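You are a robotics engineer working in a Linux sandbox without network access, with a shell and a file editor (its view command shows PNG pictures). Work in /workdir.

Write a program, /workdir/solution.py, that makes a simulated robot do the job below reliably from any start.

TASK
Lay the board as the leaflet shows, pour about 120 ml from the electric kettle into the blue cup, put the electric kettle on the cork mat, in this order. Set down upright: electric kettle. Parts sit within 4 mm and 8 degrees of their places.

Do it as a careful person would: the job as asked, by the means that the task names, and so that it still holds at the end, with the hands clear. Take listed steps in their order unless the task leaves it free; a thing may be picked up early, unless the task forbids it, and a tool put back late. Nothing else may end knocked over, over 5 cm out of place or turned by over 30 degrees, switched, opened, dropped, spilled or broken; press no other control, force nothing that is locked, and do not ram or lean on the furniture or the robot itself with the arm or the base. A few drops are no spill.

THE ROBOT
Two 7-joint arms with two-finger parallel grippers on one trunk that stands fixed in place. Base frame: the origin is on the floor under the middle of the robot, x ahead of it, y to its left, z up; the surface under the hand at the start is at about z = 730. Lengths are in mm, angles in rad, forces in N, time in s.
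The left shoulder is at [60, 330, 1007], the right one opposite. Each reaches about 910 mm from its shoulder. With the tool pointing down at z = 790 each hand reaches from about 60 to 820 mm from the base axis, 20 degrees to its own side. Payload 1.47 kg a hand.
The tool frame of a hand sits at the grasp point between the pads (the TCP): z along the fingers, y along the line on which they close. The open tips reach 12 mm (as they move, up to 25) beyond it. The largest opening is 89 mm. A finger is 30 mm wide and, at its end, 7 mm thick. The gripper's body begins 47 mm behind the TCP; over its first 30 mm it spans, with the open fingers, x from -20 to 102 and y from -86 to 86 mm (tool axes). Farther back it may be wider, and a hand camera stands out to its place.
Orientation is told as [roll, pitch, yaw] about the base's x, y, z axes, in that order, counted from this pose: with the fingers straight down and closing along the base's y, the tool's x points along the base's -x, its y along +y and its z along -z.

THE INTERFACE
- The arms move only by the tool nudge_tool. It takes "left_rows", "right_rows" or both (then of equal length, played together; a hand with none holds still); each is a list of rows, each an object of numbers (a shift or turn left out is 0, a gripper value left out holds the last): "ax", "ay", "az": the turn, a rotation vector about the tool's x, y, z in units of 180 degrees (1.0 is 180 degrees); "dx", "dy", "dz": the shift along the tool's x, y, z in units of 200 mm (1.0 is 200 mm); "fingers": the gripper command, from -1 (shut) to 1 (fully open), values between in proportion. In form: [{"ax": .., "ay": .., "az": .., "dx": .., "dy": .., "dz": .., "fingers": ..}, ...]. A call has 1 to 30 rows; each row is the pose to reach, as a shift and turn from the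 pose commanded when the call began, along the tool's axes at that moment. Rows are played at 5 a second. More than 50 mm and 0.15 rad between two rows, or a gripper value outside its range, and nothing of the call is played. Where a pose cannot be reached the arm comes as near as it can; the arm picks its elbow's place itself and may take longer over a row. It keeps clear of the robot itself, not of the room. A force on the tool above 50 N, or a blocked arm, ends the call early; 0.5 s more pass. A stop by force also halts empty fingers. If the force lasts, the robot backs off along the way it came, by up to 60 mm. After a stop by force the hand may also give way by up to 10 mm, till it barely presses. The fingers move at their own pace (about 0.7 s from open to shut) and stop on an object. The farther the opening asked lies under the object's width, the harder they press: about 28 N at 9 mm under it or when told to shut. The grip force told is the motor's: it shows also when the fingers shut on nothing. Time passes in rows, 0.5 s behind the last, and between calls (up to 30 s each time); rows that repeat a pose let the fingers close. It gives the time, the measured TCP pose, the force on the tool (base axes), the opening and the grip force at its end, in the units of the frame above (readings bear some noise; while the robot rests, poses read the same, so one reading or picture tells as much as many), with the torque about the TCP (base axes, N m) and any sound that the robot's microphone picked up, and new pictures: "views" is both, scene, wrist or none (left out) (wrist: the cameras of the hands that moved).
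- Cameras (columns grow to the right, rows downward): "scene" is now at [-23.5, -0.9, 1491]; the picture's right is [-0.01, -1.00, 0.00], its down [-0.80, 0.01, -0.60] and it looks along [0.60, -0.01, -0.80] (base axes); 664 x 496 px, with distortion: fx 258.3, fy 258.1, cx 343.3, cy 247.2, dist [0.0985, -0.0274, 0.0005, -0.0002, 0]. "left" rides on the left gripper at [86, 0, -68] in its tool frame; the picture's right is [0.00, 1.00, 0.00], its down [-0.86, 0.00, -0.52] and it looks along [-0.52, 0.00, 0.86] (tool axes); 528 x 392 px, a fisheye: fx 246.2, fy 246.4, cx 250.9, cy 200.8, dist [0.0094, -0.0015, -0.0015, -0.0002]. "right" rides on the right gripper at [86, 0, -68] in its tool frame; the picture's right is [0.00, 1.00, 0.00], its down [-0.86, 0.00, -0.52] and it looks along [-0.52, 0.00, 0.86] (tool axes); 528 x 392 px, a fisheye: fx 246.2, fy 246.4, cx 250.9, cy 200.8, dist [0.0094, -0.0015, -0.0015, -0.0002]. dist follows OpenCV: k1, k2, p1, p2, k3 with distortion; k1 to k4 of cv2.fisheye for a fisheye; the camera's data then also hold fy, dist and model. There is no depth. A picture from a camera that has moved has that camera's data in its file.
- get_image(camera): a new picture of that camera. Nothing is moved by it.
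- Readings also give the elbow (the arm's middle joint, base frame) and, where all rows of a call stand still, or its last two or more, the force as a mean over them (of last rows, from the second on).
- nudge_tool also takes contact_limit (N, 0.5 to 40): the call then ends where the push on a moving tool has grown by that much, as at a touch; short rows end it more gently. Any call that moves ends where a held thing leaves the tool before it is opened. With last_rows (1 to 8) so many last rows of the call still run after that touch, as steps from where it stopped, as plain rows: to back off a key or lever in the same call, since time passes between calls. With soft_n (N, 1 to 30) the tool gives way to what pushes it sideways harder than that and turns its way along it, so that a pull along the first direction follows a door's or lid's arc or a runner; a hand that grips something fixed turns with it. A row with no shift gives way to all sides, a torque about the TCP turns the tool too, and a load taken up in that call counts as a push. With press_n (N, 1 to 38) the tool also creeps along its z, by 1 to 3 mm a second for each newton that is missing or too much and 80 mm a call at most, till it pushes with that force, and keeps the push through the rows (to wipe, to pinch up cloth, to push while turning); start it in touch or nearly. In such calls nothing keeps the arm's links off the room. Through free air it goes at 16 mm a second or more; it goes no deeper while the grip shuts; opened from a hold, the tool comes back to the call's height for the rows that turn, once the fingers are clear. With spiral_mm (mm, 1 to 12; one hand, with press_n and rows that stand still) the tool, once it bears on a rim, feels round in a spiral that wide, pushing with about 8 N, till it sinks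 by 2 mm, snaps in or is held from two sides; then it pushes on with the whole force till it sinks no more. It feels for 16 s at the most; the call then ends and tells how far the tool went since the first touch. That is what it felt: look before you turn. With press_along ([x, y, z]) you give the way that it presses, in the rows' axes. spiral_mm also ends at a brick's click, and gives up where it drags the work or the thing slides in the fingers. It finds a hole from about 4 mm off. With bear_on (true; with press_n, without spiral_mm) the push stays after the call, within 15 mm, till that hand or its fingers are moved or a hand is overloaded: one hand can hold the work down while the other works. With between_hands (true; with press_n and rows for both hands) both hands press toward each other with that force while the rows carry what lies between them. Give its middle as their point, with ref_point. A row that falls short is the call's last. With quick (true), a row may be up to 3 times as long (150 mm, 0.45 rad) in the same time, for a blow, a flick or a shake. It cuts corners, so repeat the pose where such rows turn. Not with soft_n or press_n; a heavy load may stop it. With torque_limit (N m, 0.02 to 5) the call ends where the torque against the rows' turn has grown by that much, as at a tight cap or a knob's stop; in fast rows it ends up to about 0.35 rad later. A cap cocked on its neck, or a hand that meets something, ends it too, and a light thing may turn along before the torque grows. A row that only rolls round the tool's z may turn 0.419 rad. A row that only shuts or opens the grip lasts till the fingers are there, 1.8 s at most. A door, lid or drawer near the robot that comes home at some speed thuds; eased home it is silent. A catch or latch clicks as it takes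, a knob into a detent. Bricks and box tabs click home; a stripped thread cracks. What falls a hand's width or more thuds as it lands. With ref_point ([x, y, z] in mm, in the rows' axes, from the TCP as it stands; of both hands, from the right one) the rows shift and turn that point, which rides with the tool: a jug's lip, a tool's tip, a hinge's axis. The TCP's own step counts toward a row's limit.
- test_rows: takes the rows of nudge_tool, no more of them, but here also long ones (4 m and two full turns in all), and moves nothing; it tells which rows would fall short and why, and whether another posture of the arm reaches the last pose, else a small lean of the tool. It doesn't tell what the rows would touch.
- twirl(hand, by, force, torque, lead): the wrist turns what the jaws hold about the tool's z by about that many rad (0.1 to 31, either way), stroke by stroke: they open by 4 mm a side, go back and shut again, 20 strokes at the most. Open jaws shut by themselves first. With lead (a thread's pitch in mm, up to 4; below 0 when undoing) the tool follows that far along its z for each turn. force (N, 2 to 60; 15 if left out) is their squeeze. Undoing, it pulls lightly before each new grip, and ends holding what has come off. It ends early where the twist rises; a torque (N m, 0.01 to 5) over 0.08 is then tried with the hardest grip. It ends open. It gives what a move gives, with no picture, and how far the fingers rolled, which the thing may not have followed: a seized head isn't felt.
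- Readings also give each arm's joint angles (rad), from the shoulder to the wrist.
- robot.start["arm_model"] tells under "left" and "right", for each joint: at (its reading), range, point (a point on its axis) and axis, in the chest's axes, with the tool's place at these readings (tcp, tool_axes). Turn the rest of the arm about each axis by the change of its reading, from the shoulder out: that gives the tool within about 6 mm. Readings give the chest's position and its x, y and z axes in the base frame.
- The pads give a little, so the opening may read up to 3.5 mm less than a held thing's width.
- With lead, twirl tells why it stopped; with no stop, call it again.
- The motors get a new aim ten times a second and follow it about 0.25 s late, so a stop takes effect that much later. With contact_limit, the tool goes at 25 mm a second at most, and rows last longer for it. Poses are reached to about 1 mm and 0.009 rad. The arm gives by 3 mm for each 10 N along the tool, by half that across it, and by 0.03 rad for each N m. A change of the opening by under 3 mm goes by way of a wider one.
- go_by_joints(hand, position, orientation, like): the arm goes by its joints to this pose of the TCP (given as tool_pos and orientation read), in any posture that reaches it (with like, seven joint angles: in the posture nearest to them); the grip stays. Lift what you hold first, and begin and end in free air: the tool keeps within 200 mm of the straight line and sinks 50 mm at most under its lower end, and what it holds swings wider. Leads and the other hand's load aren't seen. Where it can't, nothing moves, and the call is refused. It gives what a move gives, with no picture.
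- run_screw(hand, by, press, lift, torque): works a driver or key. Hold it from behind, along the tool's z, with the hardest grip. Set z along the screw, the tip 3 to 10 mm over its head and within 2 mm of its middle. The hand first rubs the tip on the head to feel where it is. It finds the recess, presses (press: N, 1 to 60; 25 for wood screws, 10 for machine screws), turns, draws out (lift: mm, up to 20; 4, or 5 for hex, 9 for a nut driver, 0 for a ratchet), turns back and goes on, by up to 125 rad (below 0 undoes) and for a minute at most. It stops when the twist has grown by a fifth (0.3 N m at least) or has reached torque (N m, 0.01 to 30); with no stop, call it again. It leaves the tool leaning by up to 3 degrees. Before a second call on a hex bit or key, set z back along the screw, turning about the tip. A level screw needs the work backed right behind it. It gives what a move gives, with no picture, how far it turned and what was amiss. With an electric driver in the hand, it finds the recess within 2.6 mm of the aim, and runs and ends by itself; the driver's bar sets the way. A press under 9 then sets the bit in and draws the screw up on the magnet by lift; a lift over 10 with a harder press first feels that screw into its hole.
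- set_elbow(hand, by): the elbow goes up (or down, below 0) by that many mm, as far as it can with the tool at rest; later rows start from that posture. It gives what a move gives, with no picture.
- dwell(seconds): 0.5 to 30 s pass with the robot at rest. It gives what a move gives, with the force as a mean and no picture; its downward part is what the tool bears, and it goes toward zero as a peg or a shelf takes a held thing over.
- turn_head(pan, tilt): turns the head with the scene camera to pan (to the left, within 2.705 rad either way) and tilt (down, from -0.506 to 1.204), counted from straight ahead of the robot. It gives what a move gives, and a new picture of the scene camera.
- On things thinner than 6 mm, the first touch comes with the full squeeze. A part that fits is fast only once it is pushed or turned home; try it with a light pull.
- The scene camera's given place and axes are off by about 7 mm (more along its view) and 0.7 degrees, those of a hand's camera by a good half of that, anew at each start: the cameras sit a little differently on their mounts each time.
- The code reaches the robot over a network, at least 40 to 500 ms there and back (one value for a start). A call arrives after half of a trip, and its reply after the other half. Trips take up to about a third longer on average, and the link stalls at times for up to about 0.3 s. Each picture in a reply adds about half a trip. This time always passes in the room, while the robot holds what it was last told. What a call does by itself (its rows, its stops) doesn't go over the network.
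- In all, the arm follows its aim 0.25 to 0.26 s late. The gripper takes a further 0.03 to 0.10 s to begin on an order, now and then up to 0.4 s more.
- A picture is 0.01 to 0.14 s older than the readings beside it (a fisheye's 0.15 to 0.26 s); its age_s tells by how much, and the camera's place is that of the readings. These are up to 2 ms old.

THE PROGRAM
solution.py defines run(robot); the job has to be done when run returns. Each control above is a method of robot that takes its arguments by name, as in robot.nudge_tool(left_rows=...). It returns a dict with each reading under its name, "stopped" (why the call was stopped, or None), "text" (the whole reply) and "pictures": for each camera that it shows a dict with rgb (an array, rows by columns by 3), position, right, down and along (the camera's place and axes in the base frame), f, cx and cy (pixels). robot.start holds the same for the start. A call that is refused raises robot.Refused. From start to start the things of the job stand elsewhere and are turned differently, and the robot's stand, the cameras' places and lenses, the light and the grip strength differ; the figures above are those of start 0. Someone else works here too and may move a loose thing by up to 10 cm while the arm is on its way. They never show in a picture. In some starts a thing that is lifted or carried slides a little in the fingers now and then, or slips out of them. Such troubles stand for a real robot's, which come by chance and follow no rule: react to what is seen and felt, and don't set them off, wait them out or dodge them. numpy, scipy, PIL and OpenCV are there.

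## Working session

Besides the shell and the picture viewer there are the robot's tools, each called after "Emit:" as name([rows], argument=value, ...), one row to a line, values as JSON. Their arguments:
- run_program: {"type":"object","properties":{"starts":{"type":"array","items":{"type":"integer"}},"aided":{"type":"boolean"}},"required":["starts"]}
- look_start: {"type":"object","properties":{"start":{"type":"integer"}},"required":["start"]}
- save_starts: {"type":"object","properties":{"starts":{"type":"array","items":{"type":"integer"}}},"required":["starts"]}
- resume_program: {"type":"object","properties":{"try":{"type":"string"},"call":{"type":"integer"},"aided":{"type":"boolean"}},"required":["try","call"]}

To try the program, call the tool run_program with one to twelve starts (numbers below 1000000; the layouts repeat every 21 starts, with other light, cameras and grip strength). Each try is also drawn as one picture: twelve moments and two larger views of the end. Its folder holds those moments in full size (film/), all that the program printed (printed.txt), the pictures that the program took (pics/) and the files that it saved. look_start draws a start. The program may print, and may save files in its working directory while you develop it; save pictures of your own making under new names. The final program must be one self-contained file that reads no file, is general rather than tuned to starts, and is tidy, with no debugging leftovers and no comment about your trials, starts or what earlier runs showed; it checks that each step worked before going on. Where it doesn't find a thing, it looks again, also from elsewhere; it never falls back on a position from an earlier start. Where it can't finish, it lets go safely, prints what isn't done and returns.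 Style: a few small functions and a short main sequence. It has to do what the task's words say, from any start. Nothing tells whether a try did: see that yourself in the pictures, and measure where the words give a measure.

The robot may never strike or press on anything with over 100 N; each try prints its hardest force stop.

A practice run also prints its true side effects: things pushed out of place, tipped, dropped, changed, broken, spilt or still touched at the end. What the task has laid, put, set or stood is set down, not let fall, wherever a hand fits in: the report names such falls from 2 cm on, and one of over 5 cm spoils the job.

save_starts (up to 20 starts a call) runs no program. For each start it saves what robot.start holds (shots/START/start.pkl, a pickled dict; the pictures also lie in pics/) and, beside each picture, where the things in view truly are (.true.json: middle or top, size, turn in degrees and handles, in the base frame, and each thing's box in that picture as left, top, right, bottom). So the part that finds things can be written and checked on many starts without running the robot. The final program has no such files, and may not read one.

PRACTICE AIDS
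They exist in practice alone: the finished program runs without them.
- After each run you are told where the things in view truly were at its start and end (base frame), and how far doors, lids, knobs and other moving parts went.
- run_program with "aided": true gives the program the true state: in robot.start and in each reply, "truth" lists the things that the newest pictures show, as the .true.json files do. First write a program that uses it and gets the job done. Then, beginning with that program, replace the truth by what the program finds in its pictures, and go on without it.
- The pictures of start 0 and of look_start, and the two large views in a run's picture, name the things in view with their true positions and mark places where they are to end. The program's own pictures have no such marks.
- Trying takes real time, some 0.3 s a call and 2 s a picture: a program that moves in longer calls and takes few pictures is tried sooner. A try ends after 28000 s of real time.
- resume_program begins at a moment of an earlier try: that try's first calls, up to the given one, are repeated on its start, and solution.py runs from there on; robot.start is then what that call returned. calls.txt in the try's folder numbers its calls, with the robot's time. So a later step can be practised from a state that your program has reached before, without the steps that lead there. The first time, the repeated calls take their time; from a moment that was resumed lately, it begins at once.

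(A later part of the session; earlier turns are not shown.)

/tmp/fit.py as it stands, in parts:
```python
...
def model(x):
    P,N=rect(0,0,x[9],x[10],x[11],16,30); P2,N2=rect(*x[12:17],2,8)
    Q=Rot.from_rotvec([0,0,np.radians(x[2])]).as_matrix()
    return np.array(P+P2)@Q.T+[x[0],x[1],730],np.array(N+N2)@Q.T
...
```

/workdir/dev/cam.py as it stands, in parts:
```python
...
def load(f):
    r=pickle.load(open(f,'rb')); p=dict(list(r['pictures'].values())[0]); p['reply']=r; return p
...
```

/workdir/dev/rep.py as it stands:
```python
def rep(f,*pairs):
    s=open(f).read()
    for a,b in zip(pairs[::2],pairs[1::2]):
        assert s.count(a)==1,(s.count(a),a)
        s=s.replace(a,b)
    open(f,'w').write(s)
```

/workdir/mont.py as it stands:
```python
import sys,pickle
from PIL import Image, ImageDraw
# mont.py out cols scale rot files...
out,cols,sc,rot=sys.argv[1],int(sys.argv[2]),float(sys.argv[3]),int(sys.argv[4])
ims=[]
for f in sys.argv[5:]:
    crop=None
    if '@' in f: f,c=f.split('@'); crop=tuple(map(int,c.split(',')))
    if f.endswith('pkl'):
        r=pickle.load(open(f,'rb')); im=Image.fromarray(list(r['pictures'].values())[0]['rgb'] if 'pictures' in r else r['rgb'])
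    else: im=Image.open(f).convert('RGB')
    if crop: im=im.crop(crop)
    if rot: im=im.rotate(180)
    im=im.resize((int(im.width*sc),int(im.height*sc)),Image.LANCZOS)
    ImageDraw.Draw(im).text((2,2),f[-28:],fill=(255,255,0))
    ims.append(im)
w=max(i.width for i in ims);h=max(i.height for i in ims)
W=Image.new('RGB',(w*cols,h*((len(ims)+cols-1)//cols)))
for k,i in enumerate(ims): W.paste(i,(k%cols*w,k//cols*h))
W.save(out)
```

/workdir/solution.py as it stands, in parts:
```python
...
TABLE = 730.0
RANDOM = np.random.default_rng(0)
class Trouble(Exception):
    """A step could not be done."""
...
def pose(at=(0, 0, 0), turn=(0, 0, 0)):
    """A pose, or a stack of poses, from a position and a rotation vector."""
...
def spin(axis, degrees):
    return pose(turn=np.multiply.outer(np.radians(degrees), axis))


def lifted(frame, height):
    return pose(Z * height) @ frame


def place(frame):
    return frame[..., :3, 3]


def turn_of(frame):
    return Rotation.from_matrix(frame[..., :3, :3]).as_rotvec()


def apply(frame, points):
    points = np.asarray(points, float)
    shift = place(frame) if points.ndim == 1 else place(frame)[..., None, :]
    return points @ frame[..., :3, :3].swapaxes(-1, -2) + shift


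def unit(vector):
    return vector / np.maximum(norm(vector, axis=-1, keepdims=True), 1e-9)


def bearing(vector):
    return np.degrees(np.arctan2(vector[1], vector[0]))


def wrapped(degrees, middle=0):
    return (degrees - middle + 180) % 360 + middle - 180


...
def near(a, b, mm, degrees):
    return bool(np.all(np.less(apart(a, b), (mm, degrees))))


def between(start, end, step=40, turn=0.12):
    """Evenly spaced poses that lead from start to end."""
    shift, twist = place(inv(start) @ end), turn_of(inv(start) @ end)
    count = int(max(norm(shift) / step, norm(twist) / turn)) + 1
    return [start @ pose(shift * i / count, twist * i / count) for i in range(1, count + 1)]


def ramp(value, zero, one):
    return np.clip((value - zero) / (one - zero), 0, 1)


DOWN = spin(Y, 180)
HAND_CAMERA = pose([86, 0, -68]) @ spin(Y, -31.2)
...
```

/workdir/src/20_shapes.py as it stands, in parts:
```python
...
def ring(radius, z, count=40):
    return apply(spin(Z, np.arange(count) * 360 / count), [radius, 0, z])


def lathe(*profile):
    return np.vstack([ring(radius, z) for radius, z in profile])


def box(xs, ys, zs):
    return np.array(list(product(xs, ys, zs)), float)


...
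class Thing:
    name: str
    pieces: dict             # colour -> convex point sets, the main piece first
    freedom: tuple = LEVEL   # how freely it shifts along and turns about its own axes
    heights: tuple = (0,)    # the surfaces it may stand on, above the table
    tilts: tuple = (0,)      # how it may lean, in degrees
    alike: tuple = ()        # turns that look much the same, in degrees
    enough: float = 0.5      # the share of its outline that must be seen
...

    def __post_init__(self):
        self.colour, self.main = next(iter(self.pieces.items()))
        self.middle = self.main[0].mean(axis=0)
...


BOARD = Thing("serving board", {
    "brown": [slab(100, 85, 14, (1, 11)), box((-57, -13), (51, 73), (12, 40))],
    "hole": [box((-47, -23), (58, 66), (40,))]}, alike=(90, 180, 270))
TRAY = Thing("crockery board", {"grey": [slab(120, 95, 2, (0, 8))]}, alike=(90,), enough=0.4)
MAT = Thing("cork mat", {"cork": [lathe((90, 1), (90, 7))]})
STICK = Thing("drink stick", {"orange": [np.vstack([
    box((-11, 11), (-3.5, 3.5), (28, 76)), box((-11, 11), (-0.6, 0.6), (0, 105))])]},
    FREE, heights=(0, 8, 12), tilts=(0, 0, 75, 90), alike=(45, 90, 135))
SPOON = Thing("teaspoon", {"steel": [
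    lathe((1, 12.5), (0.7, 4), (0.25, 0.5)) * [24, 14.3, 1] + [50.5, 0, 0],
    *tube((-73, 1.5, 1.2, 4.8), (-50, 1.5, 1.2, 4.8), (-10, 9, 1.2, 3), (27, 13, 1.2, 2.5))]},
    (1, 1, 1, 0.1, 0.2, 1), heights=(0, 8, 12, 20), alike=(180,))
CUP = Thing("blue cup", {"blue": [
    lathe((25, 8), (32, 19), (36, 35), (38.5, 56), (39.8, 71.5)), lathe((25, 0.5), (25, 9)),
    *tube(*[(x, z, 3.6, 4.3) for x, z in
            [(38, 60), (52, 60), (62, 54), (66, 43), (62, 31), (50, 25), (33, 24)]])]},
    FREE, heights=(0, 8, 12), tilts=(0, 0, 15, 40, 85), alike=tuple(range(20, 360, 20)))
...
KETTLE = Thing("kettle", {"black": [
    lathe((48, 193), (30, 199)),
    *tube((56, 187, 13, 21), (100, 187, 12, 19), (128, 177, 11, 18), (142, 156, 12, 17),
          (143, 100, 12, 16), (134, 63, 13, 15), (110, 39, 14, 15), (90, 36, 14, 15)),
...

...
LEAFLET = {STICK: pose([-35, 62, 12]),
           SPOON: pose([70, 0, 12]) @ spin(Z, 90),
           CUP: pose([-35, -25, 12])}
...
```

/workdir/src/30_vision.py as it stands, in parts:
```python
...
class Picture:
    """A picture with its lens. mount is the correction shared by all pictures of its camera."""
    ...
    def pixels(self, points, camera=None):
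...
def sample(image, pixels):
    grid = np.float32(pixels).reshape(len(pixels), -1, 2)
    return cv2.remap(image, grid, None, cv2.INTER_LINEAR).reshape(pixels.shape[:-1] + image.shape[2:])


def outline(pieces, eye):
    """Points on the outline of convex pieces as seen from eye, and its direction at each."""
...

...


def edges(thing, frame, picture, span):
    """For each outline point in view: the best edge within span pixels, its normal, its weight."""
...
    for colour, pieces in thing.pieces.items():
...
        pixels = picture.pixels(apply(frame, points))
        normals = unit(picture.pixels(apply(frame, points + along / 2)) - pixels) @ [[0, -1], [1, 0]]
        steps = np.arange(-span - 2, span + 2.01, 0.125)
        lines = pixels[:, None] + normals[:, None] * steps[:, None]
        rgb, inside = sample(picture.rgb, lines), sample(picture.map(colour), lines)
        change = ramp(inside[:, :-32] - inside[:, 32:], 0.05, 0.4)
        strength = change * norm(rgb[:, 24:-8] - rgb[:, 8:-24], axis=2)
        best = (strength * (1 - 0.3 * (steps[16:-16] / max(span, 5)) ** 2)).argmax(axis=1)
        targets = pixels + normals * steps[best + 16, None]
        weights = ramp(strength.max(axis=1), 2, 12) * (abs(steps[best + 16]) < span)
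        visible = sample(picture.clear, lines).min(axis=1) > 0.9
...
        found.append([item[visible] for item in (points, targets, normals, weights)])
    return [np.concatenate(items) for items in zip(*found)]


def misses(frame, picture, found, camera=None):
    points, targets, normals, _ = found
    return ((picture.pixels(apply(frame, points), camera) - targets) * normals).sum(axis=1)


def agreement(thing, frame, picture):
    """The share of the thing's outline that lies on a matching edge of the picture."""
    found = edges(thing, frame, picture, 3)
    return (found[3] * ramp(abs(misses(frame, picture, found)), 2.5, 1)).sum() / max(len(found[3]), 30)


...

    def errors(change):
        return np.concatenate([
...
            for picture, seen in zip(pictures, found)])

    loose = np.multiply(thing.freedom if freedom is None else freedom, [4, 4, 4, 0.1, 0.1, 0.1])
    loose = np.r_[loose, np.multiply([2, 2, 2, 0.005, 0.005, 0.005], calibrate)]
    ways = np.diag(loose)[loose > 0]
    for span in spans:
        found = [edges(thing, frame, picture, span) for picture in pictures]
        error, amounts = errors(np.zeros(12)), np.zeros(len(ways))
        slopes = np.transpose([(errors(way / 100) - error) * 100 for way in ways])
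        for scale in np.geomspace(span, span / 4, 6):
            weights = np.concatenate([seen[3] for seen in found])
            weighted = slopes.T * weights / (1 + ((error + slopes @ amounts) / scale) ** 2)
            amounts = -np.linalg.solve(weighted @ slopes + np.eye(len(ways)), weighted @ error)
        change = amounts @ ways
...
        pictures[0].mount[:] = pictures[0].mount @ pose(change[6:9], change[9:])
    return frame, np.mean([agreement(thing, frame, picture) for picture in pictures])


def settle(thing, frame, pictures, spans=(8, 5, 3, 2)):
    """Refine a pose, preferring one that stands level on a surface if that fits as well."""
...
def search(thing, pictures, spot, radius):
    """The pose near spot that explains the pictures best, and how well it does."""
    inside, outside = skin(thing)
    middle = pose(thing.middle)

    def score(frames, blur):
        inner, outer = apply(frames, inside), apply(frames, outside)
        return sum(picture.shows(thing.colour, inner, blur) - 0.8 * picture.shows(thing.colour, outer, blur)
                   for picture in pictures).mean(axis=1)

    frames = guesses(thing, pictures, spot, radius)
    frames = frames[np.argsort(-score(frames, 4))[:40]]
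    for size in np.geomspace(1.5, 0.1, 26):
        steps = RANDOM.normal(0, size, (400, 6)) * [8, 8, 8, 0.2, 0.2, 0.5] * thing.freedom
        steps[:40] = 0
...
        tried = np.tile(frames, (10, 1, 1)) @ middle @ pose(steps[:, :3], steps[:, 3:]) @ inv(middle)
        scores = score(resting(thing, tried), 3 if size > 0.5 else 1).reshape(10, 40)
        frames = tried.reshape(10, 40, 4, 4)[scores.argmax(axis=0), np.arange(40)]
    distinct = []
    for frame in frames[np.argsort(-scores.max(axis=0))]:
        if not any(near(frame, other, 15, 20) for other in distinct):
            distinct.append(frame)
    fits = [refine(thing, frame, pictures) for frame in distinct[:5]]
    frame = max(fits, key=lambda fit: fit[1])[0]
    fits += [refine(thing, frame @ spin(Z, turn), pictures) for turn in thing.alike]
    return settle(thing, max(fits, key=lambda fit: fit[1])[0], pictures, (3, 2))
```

View /workdir/pics/a.png

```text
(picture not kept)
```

```bash
cd /workdir; df -h . | tail -1; python3 - <<'E'
exec(open('dev/rep.py').read())
rep('src/30_vision.py',
'''        steps[:40] = 0
''','''        steps[:40] = 0
        steps[np.tile(frames[:, 2, 2] > 0.99999, 10), 3:5] = 0
''',
'''        visible = sample(picture.clear, lines).min(axis=1) > 0.9
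''','''        visible = sample(picture.clear, lines).min(axis=1) > 0.9
        if thing is KETTLE:
            visible &= ~behind_kettle(points, eye)
''',
'''    found = []
    for colour, pieces in thing.pieces.items():
        points, along = outline(pieces, apply(inv(frame), place(picture.camera)))''',
'''    found, eye = [], apply(inv(frame), place(picture.camera))
    for colour, pieces in thing.pieces.items():
        points, along = outline(pieces, eye)''',
'def edges(','''def behind_kettle(points, eye):
    """Which points of the kettle its own mirror-like body hides."""
    rays = points[:, None] + unit(eye - points)[:, None] * np.arange(10, 240, 10)[:, None]
    radii, heights = np.transpose(KETTLE_BODY)
    return (norm(rays[..., :2], axis=2) < np.interp(rays[..., 2], heights, radii, 0, 0)).any(axis=1)


def edges(''',
'''def refine(thing, frame, pictures, spans=(8, 5, 3, 2), freedom=None, calibrate=False):
    """Fit a pose to the edges of the pictures; with calibrate, also their camera's mount."""
''','''def refine(thing, frame, pictures, spans=(8, 5, 3, 2), freedom=None, pivot=np.eye(4), calibrate=False):
    """Fit a pose, moved about pivot, to the pictures; with calibrate, also their camera's mount."""
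    def moved(change):
        return frame @ pivot @ pose(change[:3], change[3:6]) @ inv(pivot)

    def errors(change):
        return np.concatenate([
            misses(moved(change), picture, seen, picture.camera @ pose(change[6:9], change[9:]))
            for picture, seen in zip(pictures, found)])

''',
'''
        def errors(change):
            return np.concatenate([
                misses(frame @ pose(change[:3], change[3:6]), picture, seen,
                       picture.camera @ pose(change[6:9], change[9:]))
                for picture, seen in zip(pictures, found)])

''','',
"        frame = frame @ pose(change[:3], change[3:6])\n","        frame = moved(change)\n")
rep('src/20_shapes.py',
'''must be seen
''','''must be seen
    unseen: tuple = ()       # pieces that take up room but have no colour of their own
''',
'''.mean(axis=0)
''','''.mean(axis=0)
        self.solids = [*self.main, *self.unseen]
        self.points = np.vstack(self.solids)
''',
'''KETTLE = Thing(''','''KETTLE_BODY = [(86, 14), (82, 45), (75, 80), (67, 115), (59, 150), (51, 188)]
KETTLE = Thing(''',
'''(90, 36, 14, 15))]},
    alike=(-30, -15, 15, 30))''','''(90, 36, 14, 15)),
    lathe((84, 0), (87, 5), (87, 14))]},
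    alike=(-30, -15, 15, 30), unseen=(lathe(*KETTLE_BODY), box((-79, -50), (-4, 4), (188,))))''')
E
cat > src/40_arms.py <<'E'
# ---------------------------------------------------------------- the arms

OPEN = 89.0


def hand_points(gap):
    """Points on the fingers, the gripper's body, the camera and the wrist, in the tool frame."""
    reach = [(0, 25 - gap ** 2 / 700), (8, 25 - gap ** 2 / 700), (25, -18), (42, -47)]
    finger = np.vstack([box((-15, 0, 15), (gap / 2 + out,), (z,)) for out, z in reach])
    return np.vstack([finger, finger * [1, -1, 1], box((-20, 0, 20), range(-60, 61, 20), (-47,)),
                      box((42, 62, 82, 102), (-16, 0, 16), (-47, -85)),
                      *[ring(48, z, 12) for z in range(-110, -300, -45)]])


def view(spot, distance, yaw, lean):
    """The tool pose from which the hand's camera sees spot, looking along yaw, lean off vertical."""
    camera = pose(spot) @ spin(Z, yaw) @ spin(Y, -lean) @ DOWN @ pose(-Z * distance)
    return camera @ spin(Y, -12) @ inv(HAND_CAMERA)


def sweep(start, end, long_way=False, count=9):
    """Poses from start to end that turn about the vertical the short or the long way round."""
    twist = Rotation.from_matrix((end @ inv(start))[:3, :3]).as_quat()
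    yaw = wrapped(2 * bearing(twist[[3, 2]]))
    yaw -= long_way * np.copysign(360, yaw)
    share = np.linspace(0, 1, count)
    rest = turn_of(inv(start) @ spin(Z, -yaw) @ end)
    path = spin(Z, share * yaw) @ start @ pose(turn=np.outer(share, rest))
    path[:, :3, 3] = place(start) + np.outer(share, place(end) - place(start))
    return path


class Linkage:
    """The joints of one arm: tells which paths it can follow, and in what posture."""

    def __init__(self, model, chest):
        self.rest = np.array(model["at"])
        self.low, self.high = np.transpose(model["range"])
        self.points, self.axes = np.add(model["point"], chest), unit(np.array(model["axis"]))
        self.tool = pose(np.add(model["tcp"], chest), turn_of(np.transpose(model["tool_axes"])))

    def forward(self, joints):
        frames, points, axes = pose(np.zeros((len(joints), 3))), [], []
        for point, axis, angles in zip(self.points, self.axes, (joints - self.rest).T):
            points.append(apply(frames, point))
            axes.append(frames[:, :3, :3] @ axis)
            frames = frames @ pose(point, np.outer(angles, axis)) @ pose(-point)
        return frames @ self.tool, np.stack(points, axis=1), np.stack(axes, axis=1)

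    def solve(self, goals, joints, rounds):
        """Joint angles that bring the tool near the goals, and how awkward they are."""
        for _ in range(rounds):
            tools, points, axes = self.forward(joints)
            error = np.hstack([(place(goals) - place(tools)) / 300, turn_of(goals @ inv(tools))])
            slopes = np.dstack([np.cross(axes, place(tools)[:, None] - points) / 300, axes])
            damped = slopes.swapaxes(1, 2) @ slopes + 1e-3 * np.eye(6)
            step = (slopes @ np.linalg.solve(damped, error[..., None]))[..., 0]
            step /= np.maximum(1, 2 * abs(step).max(axis=1, keepdims=True))
            joints = np.clip(joints + step, self.low, self.high)
        cramped = ramp(np.minimum(joints - self.low, self.high - joints), 0.5, 0) ** 2
        stretched = ramp(norm(points[:, 4] - points[:, 0], axis=1), 600, 650) ** 2
        sagging = ramp(points[:, 3, 2], 1150, 850) ** 2 + ramp(points[:, 4, 2], 900, 800) ** 2
        return joints, 1000 * norm(error, axis=1) + 8 * (cramped.sum(axis=1) + stretched + 2 * sagging)

    def rate(self, paths, now, postures=14):
        """For each path: how awkward it is in the best posture, and that posture at its start."""
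        spread = [0.8, 0.4, 0.8, 0.4, 1, 0.5, 2]
        seeds = [now, *RANDOM.normal([*self.rest[:6], 0], spread, (postures - 1, 7))]
        goals = np.repeat(np.swapaxes(paths, 0, 1), postures, axis=1)
        first, costs = self.solve(goals[0], np.tile(seeds, (len(paths), 1)), 25)
        joints = first
        for goal in goals[1:]:
            joints, cost = self.solve(goal, joints, 7)
            costs = np.maximum(costs, cost)
        costs = costs + (first - now) ** 2 @ [0.1, 0.1, 0.1, 0.1, 0.1, 0.1, 0.005]
        best = costs.reshape(-1, postures).argmin(axis=1) + postures * np.arange(len(paths))
        return costs[best], first[best]


class Arm:
    FREE_AIR = {"left": 950, "right": 1030}
    TOO_AWKWARD = 12

    def __init__(self, robot, side):
        self.robot, self.side, self.reply = robot, side, robot.start
        self.linkage = Linkage(robot.start["arm_model"][side], robot.start["chest position"])
        self.mount = np.eye(4)
        self.aside = pose([330, 480 if side == "left" else -480, 1150]) @ DOWN

    def read(self, name):
        return np.array(self.reply[f"{self.side}_{name}"], float)

    @property
    def tool(self):
        turn = Rotation.from_euler("xyz", self.read("orientation")).as_rotvec()
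        return pose(self.read("tool_pos"), turn) @ DOWN

    @property
    def gap(self):
        return float(self.read("finger_gap"))

    def look(self):
        data = self.robot.get_image(camera=self.side)["pictures"][self.side]
        return Picture(data, self.mount, self.gap)

    def follow(self, path, gap=None, **options):
        """Play the poses of a path. False if something stopped the arm."""
        path = list(path)
        while path:
            rows = []
            for step in inv(self.tool) @ path[:30]:
                values = np.r_[place(step) / 200, turn_of(step) / np.pi].tolist()
                rows.append(dict(zip(("dx", "dy", "dz", "ax", "ay", "az"), values)))
                if gap is not None:
                    rows[-1]["fingers"] = min(2 * gap / OPEN - 1, 1)
                if norm(values[3:]) > 0.8:
                    break
            self.reply = self.robot.nudge_tool(**{f"{self.side}_rows": rows}, **options)
            if self.reply["stopped"]:
                return False
            path = path[len(rows):]
        return True

    def move(self, goal, step=35, turn=0.12, **options):
        return self.follow(between(self.tool, goal, step, turn), **options)

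    def move_exactly(self, goal, step=12):
        """Move, then take out what is left of the error. False if the goal was not reached."""
        for _ in range(3):
            if not near(self.tool, goal, 0.4, 0.3) and not self.move(goal, step, 0.06):
                return False
        return near(self.tool, goal, 2.5, 1.5)

    def grip(self, gap):
        self.follow([self.tool] * 4, gap)

    def rate(self, paths, postures=14):
        return self.linkage.rate(np.array(paths), self.read("joint angles"), postures)

    def travel(self, goal, posture=None):
        """Take the empty hand up into free air, over to the goal and down to it."""
        def above(frame):
            return lifted(frame, max(0, self.FREE_AIR[self.side] - frame[2, 3]))

        if not near(self.tool, above(self.tool), 5, 1):
            self.move(above(self.tool))
        if posture is None:
            posture = self.rate([[goal]])[1][0]
        orientation = Rotation.from_matrix((goal @ DOWN)[:3, :3]).as_euler("xyz")
        try:
            self.reply = self.robot.go_by_joints(hand=self.side, position=place(above(goal)).tolist(),
                                                 orientation=orientation.tolist(), like=posture.tolist())
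        except self.robot.Refused:
            self.follow(self.smooth(self.way_round(above(goal)), 35, 0.12))
        if not near(self.tool, goal, 5, 2):
            self.move(goal)

    def way_round(self, goal):
        """The sweep to the goal that suits the wrist's range."""
        costs, _ = self.rate([sweep(self.tool, goal, long_way) for long_way in (False, True)], postures=1)
        return sweep(self.tool, goal, costs[1] + 1 < costs[0], count=41)

    def smooth(self, path, step, turn):
        """The path from here on, in rows of even length."""
        path = [self.tool, *path]
        fine = [frame for a, b in zip(path, path[1:]) for frame in between(a, b, step / 6, turn / 6)]
        return fine[::-6][::-1]


E
cat > src/50_table.py <<'E'
# ---------------------------------------------------------------- what stands where

class Table:
    """What is known about the things on the table, and the means to look at them."""
    CELL, CORNER, SIZE = 5, np.array([0, -900]), (240, 360)

    def __init__(self, robot):
        self.robot, self.at, self.mount = robot, {}, np.eye(4)
        self.left, self.right = Arm(robot, "left"), Arm(robot, "right")
        self.others = np.zeros(self.SIZE, np.float32)

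    def look(self):
        return Picture(self.robot.get_image(camera="scene")["pictures"]["scene"], self.mount)

    def survey(self, *things):
        """Find the things roughly with the head's camera, the hands out of its way."""
        for arm in (self.left, self.right):
            if not near(arm.tool, arm.aside, 30, 180):
                arm.travel(arm.aside)
        missing = list(things)
        for pan in (0, 0.3, -0.3):
            picture = Picture(self.robot.turn_head(pan=pan, tilt=0.95)["pictures"]["scene"], self.mount)
            for thing in list(missing):
                frame, quality = search(thing, [picture], np.array([520, -50]), 620)
                if quality > thing.enough:
                    self.at[thing] = frame
                    missing.remove(thing)
            if not missing:
                return picture
        raise Trouble(f"cannot find the {missing[0].name}")

    def map_others(self, picture):
        """Take whatever else covers the far part of the table as an obstacle, the wider the taller."""
        spots = np.dstack([*np.indices(self.SIZE) * self.CELL, np.full(self.SIZE, TABLE)])
        spots[..., :2] += self.CORNER
        red, yellow, _ = picture.tones.transpose(2, 0, 1)
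        known = np.zeros_like(picture.clear)
        for thing, frame in self.at.items():
            corners = np.int32(picture.pixels(apply(frame, thing.points)))
            cv2.fillConvexPoly(known, cv2.convexHull(corners), 1)
        free = np.maximum(cv2.dilate(known, np.ones((7, 7))), (yellow > -0.12) & (abs(red) < 0.08))
        free = np.uint8(sample(free, picture.pixels(spots)) > 0.5)
        free = cv2.morphologyEx(cv2.medianBlur(free, 5), cv2.MORPH_OPEN, np.ones((5, 5)))
        _, labels = cv2.connectedComponents(free)
        top = labels == labels[tuple(self.cells(place(self.at[BOARD])))]
        covered = ~top & (spots[..., 0] > 500) & (abs(spots[..., 1] + 600) < spots[top][:, 1].max() + 570)
        depth = self.CELL * cv2.distanceTransform(np.uint8(covered), cv2.DIST_L2, 3)
        self.others = np.float32(covered * np.clip(1.4 * depth, 75, 280))

    def cells(self, points):
        return np.clip(np.int32((points[..., :2] - self.CORNER) / self.CELL + 0.5), 0, np.subtract(self.SIZE, 1))

    def relief(self, without=(), margin=8):
        """The height of all that stands on the table, each thing widened by margin."""
        heights = self.others + np.float32(TABLE)
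        for thing in self.at.keys() - set(without):
            for piece in (apply(self.at[thing], solid) for solid in thing.solids):
                corners = cv2.convexHull(self.cells(piece)[:, ::-1].copy())
                heights = np.maximum(heights, cv2.fillConvexPoly(heights * 0, corners, piece[:, 2].max()))
        width = 2 * round(margin / self.CELL) + 1
        return cv2.dilate(heights, cv2.getStructuringElement(cv2.MORPH_ELLIPSE, (width, width)))

    def headroom(self, relief, frames, points):
        """For each frame: how far the lowest of the points that ride with it stays above the relief."""
        spots = apply(np.asarray(frames), points)
        cells = self.cells(spots)
        return (spots[..., 2] - relief[cells[..., 0], cells[..., 1]]).min(axis=-1)

    def circle(self, arm, spot, yaws, lean=35, distance=230):
        """Pictures of a spot from several sides."""
        relief, hand, poses = self.relief(margin=50), hand_points(OPEN), []
        for yaw in yaws:
            options = [view(spot, distance + extra, yaw, lean) for extra in range(0, 200, 15)]
            poses.append(options[np.argmax(np.minimum(self.headroom(relief, options, hand), 25))])
        arm.travel(poses[0], arm.rate([poses])[1][0])
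        if arm.gap < OPEN - 5:
            arm.grip(OPEN)
        pictures = [arm.look()]
        for frame in poses[1:]:
            path = arm.way_round(frame)
            path[:, 2, 3] += np.maximum(0, 15 - self.headroom(relief, path, hand))
            arm.follow(arm.smooth(path, 35, 0.14))
            pictures.append(arm.look())
        return pictures

    def find(self, thing, spots=()):
        """Look closely for a thing: where it was last seen, at the spots, then wherever it may be."""
        def places():
            if thing in self.at:
                yield apply(self.at[thing], thing.points.mean(axis=0))
            yield from spots
            if thing in (STICK, SPOON):
                self.survey(BOARD, TRAY)
                for share, ahead in product((0, 0.5, 1), (0, -110, 110)):
                    yield place(self.at[TRAY]) * (1 - share) + place(self.at[BOARD]) * share + [ahead, 0, 30]
            else:
                self.survey(thing)
                yield apply(self.at[thing], thing.points.mean(axis=0))

        for spot in places():
            for _ in range(2):
                if thing is KETTLE:
                    pictures = self.circle(self.right, spot + Z * 50, (-60, -20, 20), 35, 330)
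                else:
                    pictures = self.circle(self.left, spot, (10, 100, 190))
                frame, quality = search(thing, pictures, spot, 170)
                aimed, spot = spot, apply(frame, thing.points.mean(axis=0))
                if norm((spot - aimed)[:2]) < 70 or quality < 0.7 * thing.enough:
                    break
            if quality > thing.enough:
                self.at[thing] = frame
                return pictures
        raise Trouble(f"cannot find the {thing.name}")

    def calibrate(self):
        """Learn how the left camera sits on its mount from the board, seen from four sides."""
        for _ in range(3):
            pictures = self.circle(self.left, place(self.at[BOARD]), (10, 100, 190, 270), 12, 250)
            frame, _ = search(BOARD, pictures[-1:], place(self.at[BOARD]), 150)
            self.at[BOARD], _ = refine(BOARD, frame, pictures, (12, 8, 5, 3, 2, 2), calibrate=True)
            if min(agreement(BOARD, self.at[BOARD], picture) for picture in pictures) > 0.7:
                return
            self.left.mount[:], self.at[BOARD] = np.eye(4), frame
        raise Trouble("cannot make out the serving board")

    def follow_board(self, picture):
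        """Update the board, and the parts on it, from a picture. False if it is not to be seen."""
        before = self.at[BOARD]
        frame, quality = refine(BOARD, before, [picture], (5, 3, 2))
        if quality < 0.4:
            frame, quality = search(BOARD, [picture], place(before), 130)
            if frame[:3, 0] @ before[:3, 0] < 0:
                frame, quality = refine(BOARD, frame @ spin(Z, 180), [picture])
        if quality < 0.4:
            return False
        for part, seat in LEAFLET.items():
            if part in self.at and near(self.at[part], before @ seat, 30, 181):
                self.at[part] = frame @ inv(before) @ self.at[part]
        self.at[BOARD] = frame
        return True


E
cat > src/60_lay.py <<'E'
# ---------------------------------------------------------------- laying the board

@dataclass
class Grasp:
    hold: np.ndarray    # the tool in the frame of the part
    width: float        # of the part between the pads
    dislike: float = 0

    @property
    def gap(self):
        return min(self.width + 22, OPEN)


GRASPS = {
    STICK: [Grasp(pose(Z * 68) @ spin(Z, yaw) @ DOWN, 7) for yaw in (0, 180)],
    SPOON: [Grasp(pose([5, 0, 27.5]) @ spin(Z, yaw) @ DOWN, 6.5) for yaw in (0, 180)],
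    CUP: [Grasp(pose(Z * (59 if lean else 66)) @ spin(Z, yaw) @ spin(Y, lean) @ DOWN, 79.5,
                abs(lean) / 10 + abs(np.sin(np.radians(yaw))))
          for yaw in [*range(-45, 46, 15), *range(135, 226, 15)] for lean in (0, 20, -20, 40, 55, 65)],
}


def seat_of(table, part):
    return table.at[BOARD] @ LEAFLET[part]


def choose_grasp(table, part):
    """A grasp for which the hand has room and reach both here and on the board, and its posture."""
    relief, options, paths = table.relief(without=[part]), [], []
    for grasp in GRASPS[part]:
        ends = np.array([table.at[part], seat_of(table, part)]) @ grasp.hold
        if table.headroom(relief, ends, hand_points(grasp.gap)).min() > 0:
            for long_way in (False, True):
                options.append((grasp, grasp.dislike + long_way / 2))
                paths.append([ends[0], *sweep(*lifted(ends, 80), long_way), ends[1]])
    if not options:
        raise Trouble(f"no room to grasp the {part.name}")
    costs, postures = table.left.rate(paths)
    best = np.argmin(costs + [dislike for _, dislike in options])
    return options[best][0], postures[best]


def holds(arm, grasp):
    return -4 < arm.gap - grasp.width < 5


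def pick_up(table, part, pictures):
    """Grasp and lift the part. None if it is no longer where it was seen, or did not come along."""
    arm = table.left
    grasp, posture = choose_grasp(table, part)
    arm.travel(table.at[part] @ grasp.hold @ pose(-Z * 100), posture)
    for distance in (70, 30):
        arm.move(table.at[part] @ grasp.hold @ pose(-Z * distance), 15, gap=grasp.gap + 10, contact_limit=6)
        picture = arm.look()
        if refine(part, table.at[part], [picture], (4, 2))[1] < 0.6 * part.enough:
            return None
    table.at[part], _ = settle(part, table.at[part], [*pictures, picture], (3, 2))
    goal = table.at[part] @ grasp.hold
    arm.move_exactly(goal @ pose(-Z * 28))
    if arm.move(goal @ pose(-Z * 2), 5, gap=grasp.gap, contact_limit=5) and arm.move_exactly(goal):
        arm.grip(0)
        if holds(arm, grasp):
            arm.move(lifted(arm.tool, 42), 7)
        if holds(arm, grasp):
            return grasp
    let_go(arm, grasp)
    return None


def let_go(arm, grasp):
    arm.grip(grasp.gap)
    arm.move(arm.tool @ pose(-Z * 75), 10)


def carry(table, arm, thing, hold, goal, step=20, turn=0.1):
    """Take a held thing to the goal pose, no higher above what is on the way than need be."""
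    relief = table.relief(without=[thing], margin=15)
    points = np.vstack([apply(inv(hold), thing.points), hand_points(arm.gap)])
    path = arm.way_round(goal @ hold)
    lift = np.maximum(0, 10 - table.headroom(relief, path, points))
    path[:, 2, 3] += [lift[max(0, i - 3):i + 4].max() for i in range(len(path))]
    return arm.follow(arm.smooth(path, step, turn))


def feel_into_slot(arm, goal):
    """Dab round the aim until the stick drops into the slot, 28 mm above its seat."""
    for shift in [(0, 0, 0), *ring(1, 0, 6), *ring(2, 0, 10), *ring(3.2, 0, 14)]:
        aim = pose(shift) @ goal
        arm.move_exactly(lifted(aim, 30.5), 3)
        if arm.move(lifted(aim, 23), 1.5, contact_limit=2.5):
            return aim
    return None


def set_in_place(table, part, grasp):
    """Carry the part to its place on the board, lower it till it touches and let go."""
    arm, hover = table.left, 40 if part is STICK else 22
    for _ in range(4):
        aim = seat_of(table, part)
        if carry(table, arm, part, grasp.hold, lifted(aim, 45)):
            arm.move(lifted(aim @ grasp.hold, hover), 8, contact_limit=5)
        if not holds(arm, grasp):
            break
        table.follow_board(arm.look())
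        if near(aim, seat_of(table, part), 6, 4):
            goal = seat_of(table, part) @ grasp.hold
            if part is STICK:
                goal = feel_into_slot(arm, goal)
                if goal is None:
                    continue
            else:
                arm.move_exactly(lifted(goal, 8), 4)
            arm.move(lifted(goal, -3), 2, contact_limit=4)
            break
    table.at[part] = arm.tool @ inv(grasp.hold)
    let_go(arm, grasp)


def lay(table, part):
    """Put a part in its place, and do it again until it is seen to sit there."""
    for attempt in range(7):
        pictures = table.find(part, [place(table.at[TRAY]) + Z * 40])
        if part is STICK:
            table.at[part] = facing(table.at[part], seat_of(table, part) if attempt else spin(Z, -90))
        if near(table.at[part], seat_of(table, part), 120, 181):
            table.follow_board(pictures[-1])
        if near(table.at[part], seat_of(table, part), 2.8, 5):
            return
        grasp = pick_up(table, part, pictures)
        if grasp:
            set_in_place(table, part, grasp)
    raise Trouble(f"the {part.name} does not sit in its place")


def facing(stick, wanted):
    """Of the poses in which the stick looks the same, the one turned most like wanted."""
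    flips = [pose(Z * 52.5) @ spin(axis, 180) @ pose(-Z * 52.5) for axis in (X * 0, X, Y, Z)]
    return max((stick @ flip for flip in flips), key=lambda frame: 3 * frame[2, 2] + frame[:3, 0] @ wanted[:3, 0])


E
cat > src/90_main.py <<'E'
def run(robot):
    table = Table(robot)
    table.map_others(table.survey(BOARD, TRAY, CUP, MAT, KETTLE))
    table.calibrate()
    for part in LEAFLET:
        lay(table, part)
    table.left.travel(table.left.aside)
    table.find(KETTLE)
E
cat > dev/shim.py <<'E'


# ======== dev shim
import pickle as _pk, traceback as _tb, inspect as _in, time as _tm
_LOG=open('log.txt','w'); _META=[]; _TRUTH={}; _CLK=[0,0]
def log(*a):
    with np.printoptions(precision=1,suppress=True,linewidth=220): print('%d/%.0f'%(_CLK[1],_CLK[0]),*a,file=_LOG,flush=True)
_N={BOARD:'serving board',TRAY:'crockery board',MAT:'cork mat',STICK:'drink stick',SPOON:'long teaspoon',CUP:'blue cup',KETTLE:'electric kettle'}
_M={KETTLE:[36.5,0,101.5],CUP:[15,0,36],STICK:[0,0,52.5],SPOON:[0,0,7.3],BOARD:[0,0,20],MAT:[0,0,4],TRAY:[0,0,18]}
def _err(th,T):
    t=_TRUTH.get(_N[th])
    if not t: return 'at',place(T),round(bearing(T[:3,0]))
    y=wrapped(bearing(T[:3,0])-t['yaw'])
    if th in (STICK,TRAY): y=wrapped(2*y)/2
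    return np.r_[apply(T,_M[th])-t['centre'],y*(th is not MAT),np.degrees(np.arccos(min(1,T[2,2])))-t['tilt']]
def _where(): return '<'.join(f.function for f in _in.stack(0)[2:9] if f.function not in ('w','call','follow','<module>','run'))[:60]
class _Robot:
    def __init__(s,r): s.r=r; s.start=r.start; s.Refused=r.Refused; s.last=r.start; s.table=None
    def __getattr__(s,n):
        def call(**k):
            _CLK[1]+=1
            try: r=getattr(s.r,n)(**k)
            except s.Refused as e: log('!REFUSED',n,e,_where()); raise
            if 'left_tool_pos' in r: s.last=r; _CLK[0]=r['clock']
            for t in r.get('truth') or []:
                o=_TRUTH.get(t['name']); _TRUTH[t['name']]=t
                if o and t['name'] in ('serving board','crockery board','cork mat','cup','saucer','serving leaflet') and norm(np.subtract(o['centre'],t['centre']))>1.8: log('!MOVED',t['name'],o['centre'],t['centre'],o['yaw'],t['yaw'])
            for c in r.get('pictures') or {}:
                p=dict(r['pictures'][c]); p['rgb']=cv2.imencode('.png',p['rgb'])[1]
                _META.append(dict(cam=c,pic=p,call=_CLK[1],where=_where(),truth=dict(_TRUTH),last={a:b for a,b in s.last.items() if a not in ('pictures','arm_model')}))
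            h=k.get('hand') or ('left' if 'left_rows' in k else 'right')
            extra=[l[:150] for l in r['text'].split('\n') if n not in('get_image','turn_head') and not l.startswith(('clock','left_','right_','chest','head','right joints allow','left joints allow','stopped','truth'))]
            if n in('nudge_tool','go_by_joints'):
                log('.' if not (r['stopped'] or extra) else '!',n[:2],h[0],np.array(r[h+'_tool_pos']),'F',np.array(r[h+'_force']),'T',r[h+'_wrist_torque'],'g',r[h+'_finger_gap'],r[h+'_finger_force'],_where(),(r['stopped'] or '')[11:90],extra or '')
            elif extra: log('!',n,extra)
            return r
        return call
def _wrap(name,after):
    f=globals()[name]
    def w(*a,**k):
        r=f(*a,**k)
        if _in.stack(0)[1].function not in ('search','settle','<genexpr>','<listcomp>'): after(r,*a)
        return r
    globals()[name]=w
for _n in ('search','settle','refine'):
    _wrap(_n,lambda r,th,*a,_n=_n: log(' ',_n,th.name,'pic',len(_META)-1,'q %.2f'%r[1],_err(th,r[0]),_where()))
def _final():
    t=_TRUTH.get('serving board')
    if not t: return
    B=pose([*t['centre'][:2],730])@spin(Z,t['yaw'])
    for p,s in LEAFLET.items(): log('=FINAL',p.name,_err(p,B@s))
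_run=run
def run(robot):
    t0=_tm.time()
    try: _run(_Robot(robot))
    except Exception: log('!CRASH',_tb.format_exc())
    _final(); log('=real time',round(_tm.time()-t0),'cpu',round(_tm.process_time()))
    _pk.dump(_META,open('meta.pkl','wb'))
E
cat > build.sh <<'E'
#!/bin/bash
# ./build.sh dev [extra.py] | final
cd /workdir; cat src/*.py > solution.py
[ -n "$2" ] && cat $2 >> solution.py
[ "$1" = dev ] && cat dev/shim.py >> solution.py
python3 -m py_compile solution.py && wc -l solution.py
E
chmod +x build.sh; ./build.sh dev
cat >> dev/t.py <<'E'
def meta(run):
    M=pickle.load(open(glob.glob(f'/workdir/runs/{run}/meta.pkl')[0],'rb')); return M
def mp(m,mount=None):
    d=dict(m['pic']); d['rgb']=cv2.imdecode(d['rgb'],1)
    return Picture(d,np.eye(4) if mount is None else mount,None if m['cam']=='scene' else m['last'][m['cam']+'_finger_gap'])
def mtool(m,h): r=m['last']; return pose(r[h+'_tool_pos'],Rotation.from_euler('xyz',r[h+'_orientation']).as_rotvec())@DOWN
E
```

```text
/dev/vda        252G  1.7G   80G   3% /
941 solution.py
```

Emit:
run_program(starts=[1], aided=true)

```text
start 1: the program ran to its end; ended at 324 s after 177 calls; force stops 0; side effects: none; picture: runs/010_start1/film.png
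truly, at the start (base frame, mm): serving board middle [448.0, 48.0, 750.0], turned -88.0 degrees; drink stick middle [343.0, 316.0, 790.0], turned -90.0 degrees; long teaspoon middle [394.0, 231.0, 757.0], turned 0.0 degrees; blue cup middle [547.0, 304.0, 766.0], turned -91.0 degrees; electric kettle middle [672.0, -479.0, 831.0], turned -119.0 degrees; cork mat middle [379.0, -207.0, 734.0], turned 73.0 degrees; crockery board middle [393.0, 316.0, 748.0], turned -90.0 degrees; cup middle [664.0, -117.0, 767.0], turned -86.0 degrees
truly, at the end (base frame, mm): serving board middle [448.0, 47.0, 750.0], turned -88.0 degrees; drink stick middle [509.0, 85.0, 794.0], turned -88.0 degrees; long teaspoon middle [453.0, -21.0, 749.0], turned 2.0 degrees; blue cup middle [422.0, 66.0, 778.0], turned -88.0 degrees; electric kettle middle [672.0, -479.0, 831.0], turned -119.0 degrees; cork mat middle [379.0, -207.0, 734.0], turned 73.0 degrees; kettle switch middle [645.0, -529.0, 929.0], turned to -0.0 degrees (shut 0.0, open 14.0); kettle lid middle [689.0, -448.0, 924.0], turned to -0.0 degrees (shut 0.0, open 82.0)
truly, parts that move: kettle switch turns from 0 (shut) to 14 (open) degrees: -0 at the start, -0 to -0 on the way, -0 at the end; kettle lid turns from 0 (shut) to 82 (open) degrees: -0 at the start, -0 to -0 on the way, -0 at the end
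```

```bash
cd /workdir; R=$(ls -d runs/* | tail -1); grep -v '^[0-9/]* \. ' $R/log.txt | cut -c1-210
```

```text
3/5   search serving board pic 0 q 0.97 [ 6.6  6.7  0.  -0.2  0. ] survey<_run_code<_run_module_as_main
3/5   search crockery board pic 0 q 0.87 ('at', array([399.3, 327.5, 730. ]), -91) survey<_run_code<_run_module_as_main
3/5   search blue cup pic 0 q 0.95 [18.  12.3 -7.  29.  90.9] survey<_run_code<_run_module_as_main
3/5   search cork mat pic 0 q 0.78 [6.  3.9 0.  0.  0. ] survey<_run_code<_run_module_as_main
3/5   search kettle pic 0 q 0.86 [ 2.9 -5.5  0.5 -4.2  0. ] survey<_run_code<_run_module_as_main
12/28   search serving board pic 4 q 0.96 [-2.1  0.2  0.  -0.5  0. ] calibrate<_run_code<_run_module_as_main
12/28   refine serving board pic 4 q 0.97 [-0.4  0.   0.   0.1  0. ] calibrate<_run_code<_run_module_as_main
20/45   search drink stick pic 7 q 0.62 [ 0.4 -0.3  0.5 -0.3  0. ] find<lay<_run_code
25/53   refine drink stick pic 8 q 0.75 [ 0.1 -0.5 -4.4  0.1  3.7] pick_up<lay<_run_code
27/56   refine drink stick pic 9 q 0.72 [ 0.4 -2.2 -2.8 -2.2  3.6] pick_up<lay<_run_code
27/56   settle drink stick pic 9 q 0.64 [ 0.3 -0.3  0.5 -1.7  0. ] pick_up<lay<_run_code
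39/74   refine serving board pic 10 q 0.88 [-0.4  0.3  0.   0.2  0. ] follow_board<set_in_place<lay
44/83 ! nu l [508.8  85.7 810.1] F [ 0.9 -0.2  0.6] T [0.01, 0.0, 0.0] g 6.9 27.8 move<set_in_place<lay row 14 (left hand): the force on the tool changed by as much as was asked; the  
55/102   search drink stick pic 13 q 0.72 [-0.6  0.2  0.5 -0.3  0. ] find<lay<_run_code
55/102   refine serving board pic 13 q 0.86 [ 0.3  0.6  0.  -0.2  0. ] follow_board<lay<_run_code
63/117   search teaspoon pic 16 q 0.77 [-1.1  0.1  0.3  0.6  0. ] find<lay<_run_code
71/132   search teaspoon pic 19 q 0.75 [-1.   0.2  0.3  0.8  0. ] find<lay<_run_code
76/140   refine teaspoon pic 20 q 0.73 [-2.1  0.2 -1.9  0.1  0.2] pick_up<lay<_run_code
78/143   refine teaspoon pic 21 q 0.78 [-2.7 -0.1 -0.5  0.3  1.7] pick_up<lay<_run_code
78/143   settle teaspoon pic 21 q 0.75 [-1.6  0.   0.3  0.5  0. ] pick_up<lay<_run_code
90/162   refine serving board pic 22 q 0.64 [ 0.9 -0.1  0.  -0.1  0. ] follow_board<set_in_place<lay
94/168 ! nu l [456.5 -22.5 769.5] F [-0.5 -0.1  0.5] T [-0.02, -0.01, -0.01] g 6.7 27.2 move<set_in_place<lay row 6 (left hand): the force on the tool changed by as much as was asked; the c 
105/189   search teaspoon pic 25 q 0.80 [-1.  -0.   1.5  0.6 -6.4] find<lay<_run_code
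105/189   refine serving board pic 25 q 0.77 [ 1.1  0.8  0.  -0.2  0. ] follow_board<lay<_run_code
110/197   refine teaspoon pic 26 q 0.83 [-2.  -0.1 -0.   0.1 -5.8] pick_up<lay<_run_code
112/199   refine teaspoon pic 27 q 0.62 [-2.  -0.4  0.2  0.1 -6. ] pick_up<lay<_run_code
112/199   settle teaspoon pic 27 q 0.75 [-1.3 -0.1  1.4  0.3 -5.2] pick_up<lay<_run_code
116/205 ! nu l [457.1 -18.  775.5] F [-0.5  0.5  1.3] T [0.08, 0.0, 0.02] g 28.9 0.2 move<pick_up<lay row 6 (left hand): the force on the tool changed by as much as was asked; the c 
127/225   search teaspoon pic 30 q 0.78 [ -1.1   0.3   0.3   1.  -13. ] find<lay<_run_code
127/225   refine serving board pic 30 q 0.77 [0.8 0.7 0.  0.  0. ] follow_board<lay<_run_code
135/242   search blue cup pic 33 q 0.68 [ 0.1 -0.6  0.   0.   0. ] find<lay<_run_code
140/256   refine blue cup pic 34 q 0.79 [-0.5  2.6 -1.5 -0.3  1.8] pick_up<lay<_run_code
142/259   refine blue cup pic 35 q 0.64 [-0.1  1.   0.5  0.7  0.7] pick_up<lay<_run_code
142/259   settle blue cup pic 35 q 0.62 [-0.1 -0.4  0.   0.3  0. ] pick_up<lay<_run_code
154/278   refine serving board pic 36 q 0.50 [-0.5  0.7  0.   0.2  0. ] follow_board<set_in_place<lay
158/284 ! nu l [421.2  81.1 807.7] F [ 0.9 -0.7 -1.8] T [0.04, -0.01, 0.0] g 79.7 27.3 move<set_in_place<lay row 6 (left hand): the force on the tool changed by as much as was asked; the c 
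168/301   search blue cup pic 39 q 0.79 [-0.9 -0.1  0.   0.5  0. ] find<lay<_run_code
168/301   refine serving board pic 39 q 0.66 [ 1.2  0.7  0.  -0.3  0. ] follow_board<lay<_run_code
176/324 ! nu r [ 567.5 -518.6 1117.6] F [ 0.1  0.3 -1. ] T [-0.02, 0.02, 0.05] g 88.4 0.0 circle<find<_run_code  ['right hand out of reach, approached as far as the arm can: row 3 (row 3: the arm is stretched; 
177/324 !REFUSED nudge_tool row 1 steps farther than a row can; nothing moved circle<find<_run_code
177/324 !CRASH Traceback (most recent call last):
  File "solution.py", line 938, in run
    try: _run(_Robot(robot))
         ~~~~^^^^^^^^^^^^^^^
  File "solution.py", line 883, in run
    table.find(KETTLE)
    ~~~~~~~~~~^^^^^^^^
  File "solution.py", line 696, in find
    pictures = self.circle(self.right, spot + Z * 50, (-60, -20, 20), 35, 330)
  File "solution.py", line 675, in circle
    arm.follow(arm.smooth(path, 35, 0.14))
    ~~~~~~~~~~^^^^^^^^^^^^^^^^^^^^^^^^^^^^
  File "solution.py", line 542, in follow
    self.reply = self.robot.nudge_tool(**{f"{self.side}_rows": rows}, **options)
                 ~~~~~~~~~~~~~~~~~~~~~^^^^^^^^^^^^^^^^^^^^^^^^^^^^^^^^^^^^^^^^^^
  File "solution.py", line 905, in call
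    try: r=getattr(s.r,n)(**k)
           ~~~~~~~~~~~~~~^^^^^
           ~~~~~~~~~~~~^^
Refused: row 1 steps farther than a row can; nothing moved

177/324 =FINAL drink stick [-0.3 -0.9  0.5  0.   0. ]
177/324 =FINAL teaspoon [ -2.6  -2.    0.3   0.  -13. ]
177/324 =FINAL blue cup [0.3 0.1 0.  0.  0. ]
177/324 =real time 330 cpu 39
```

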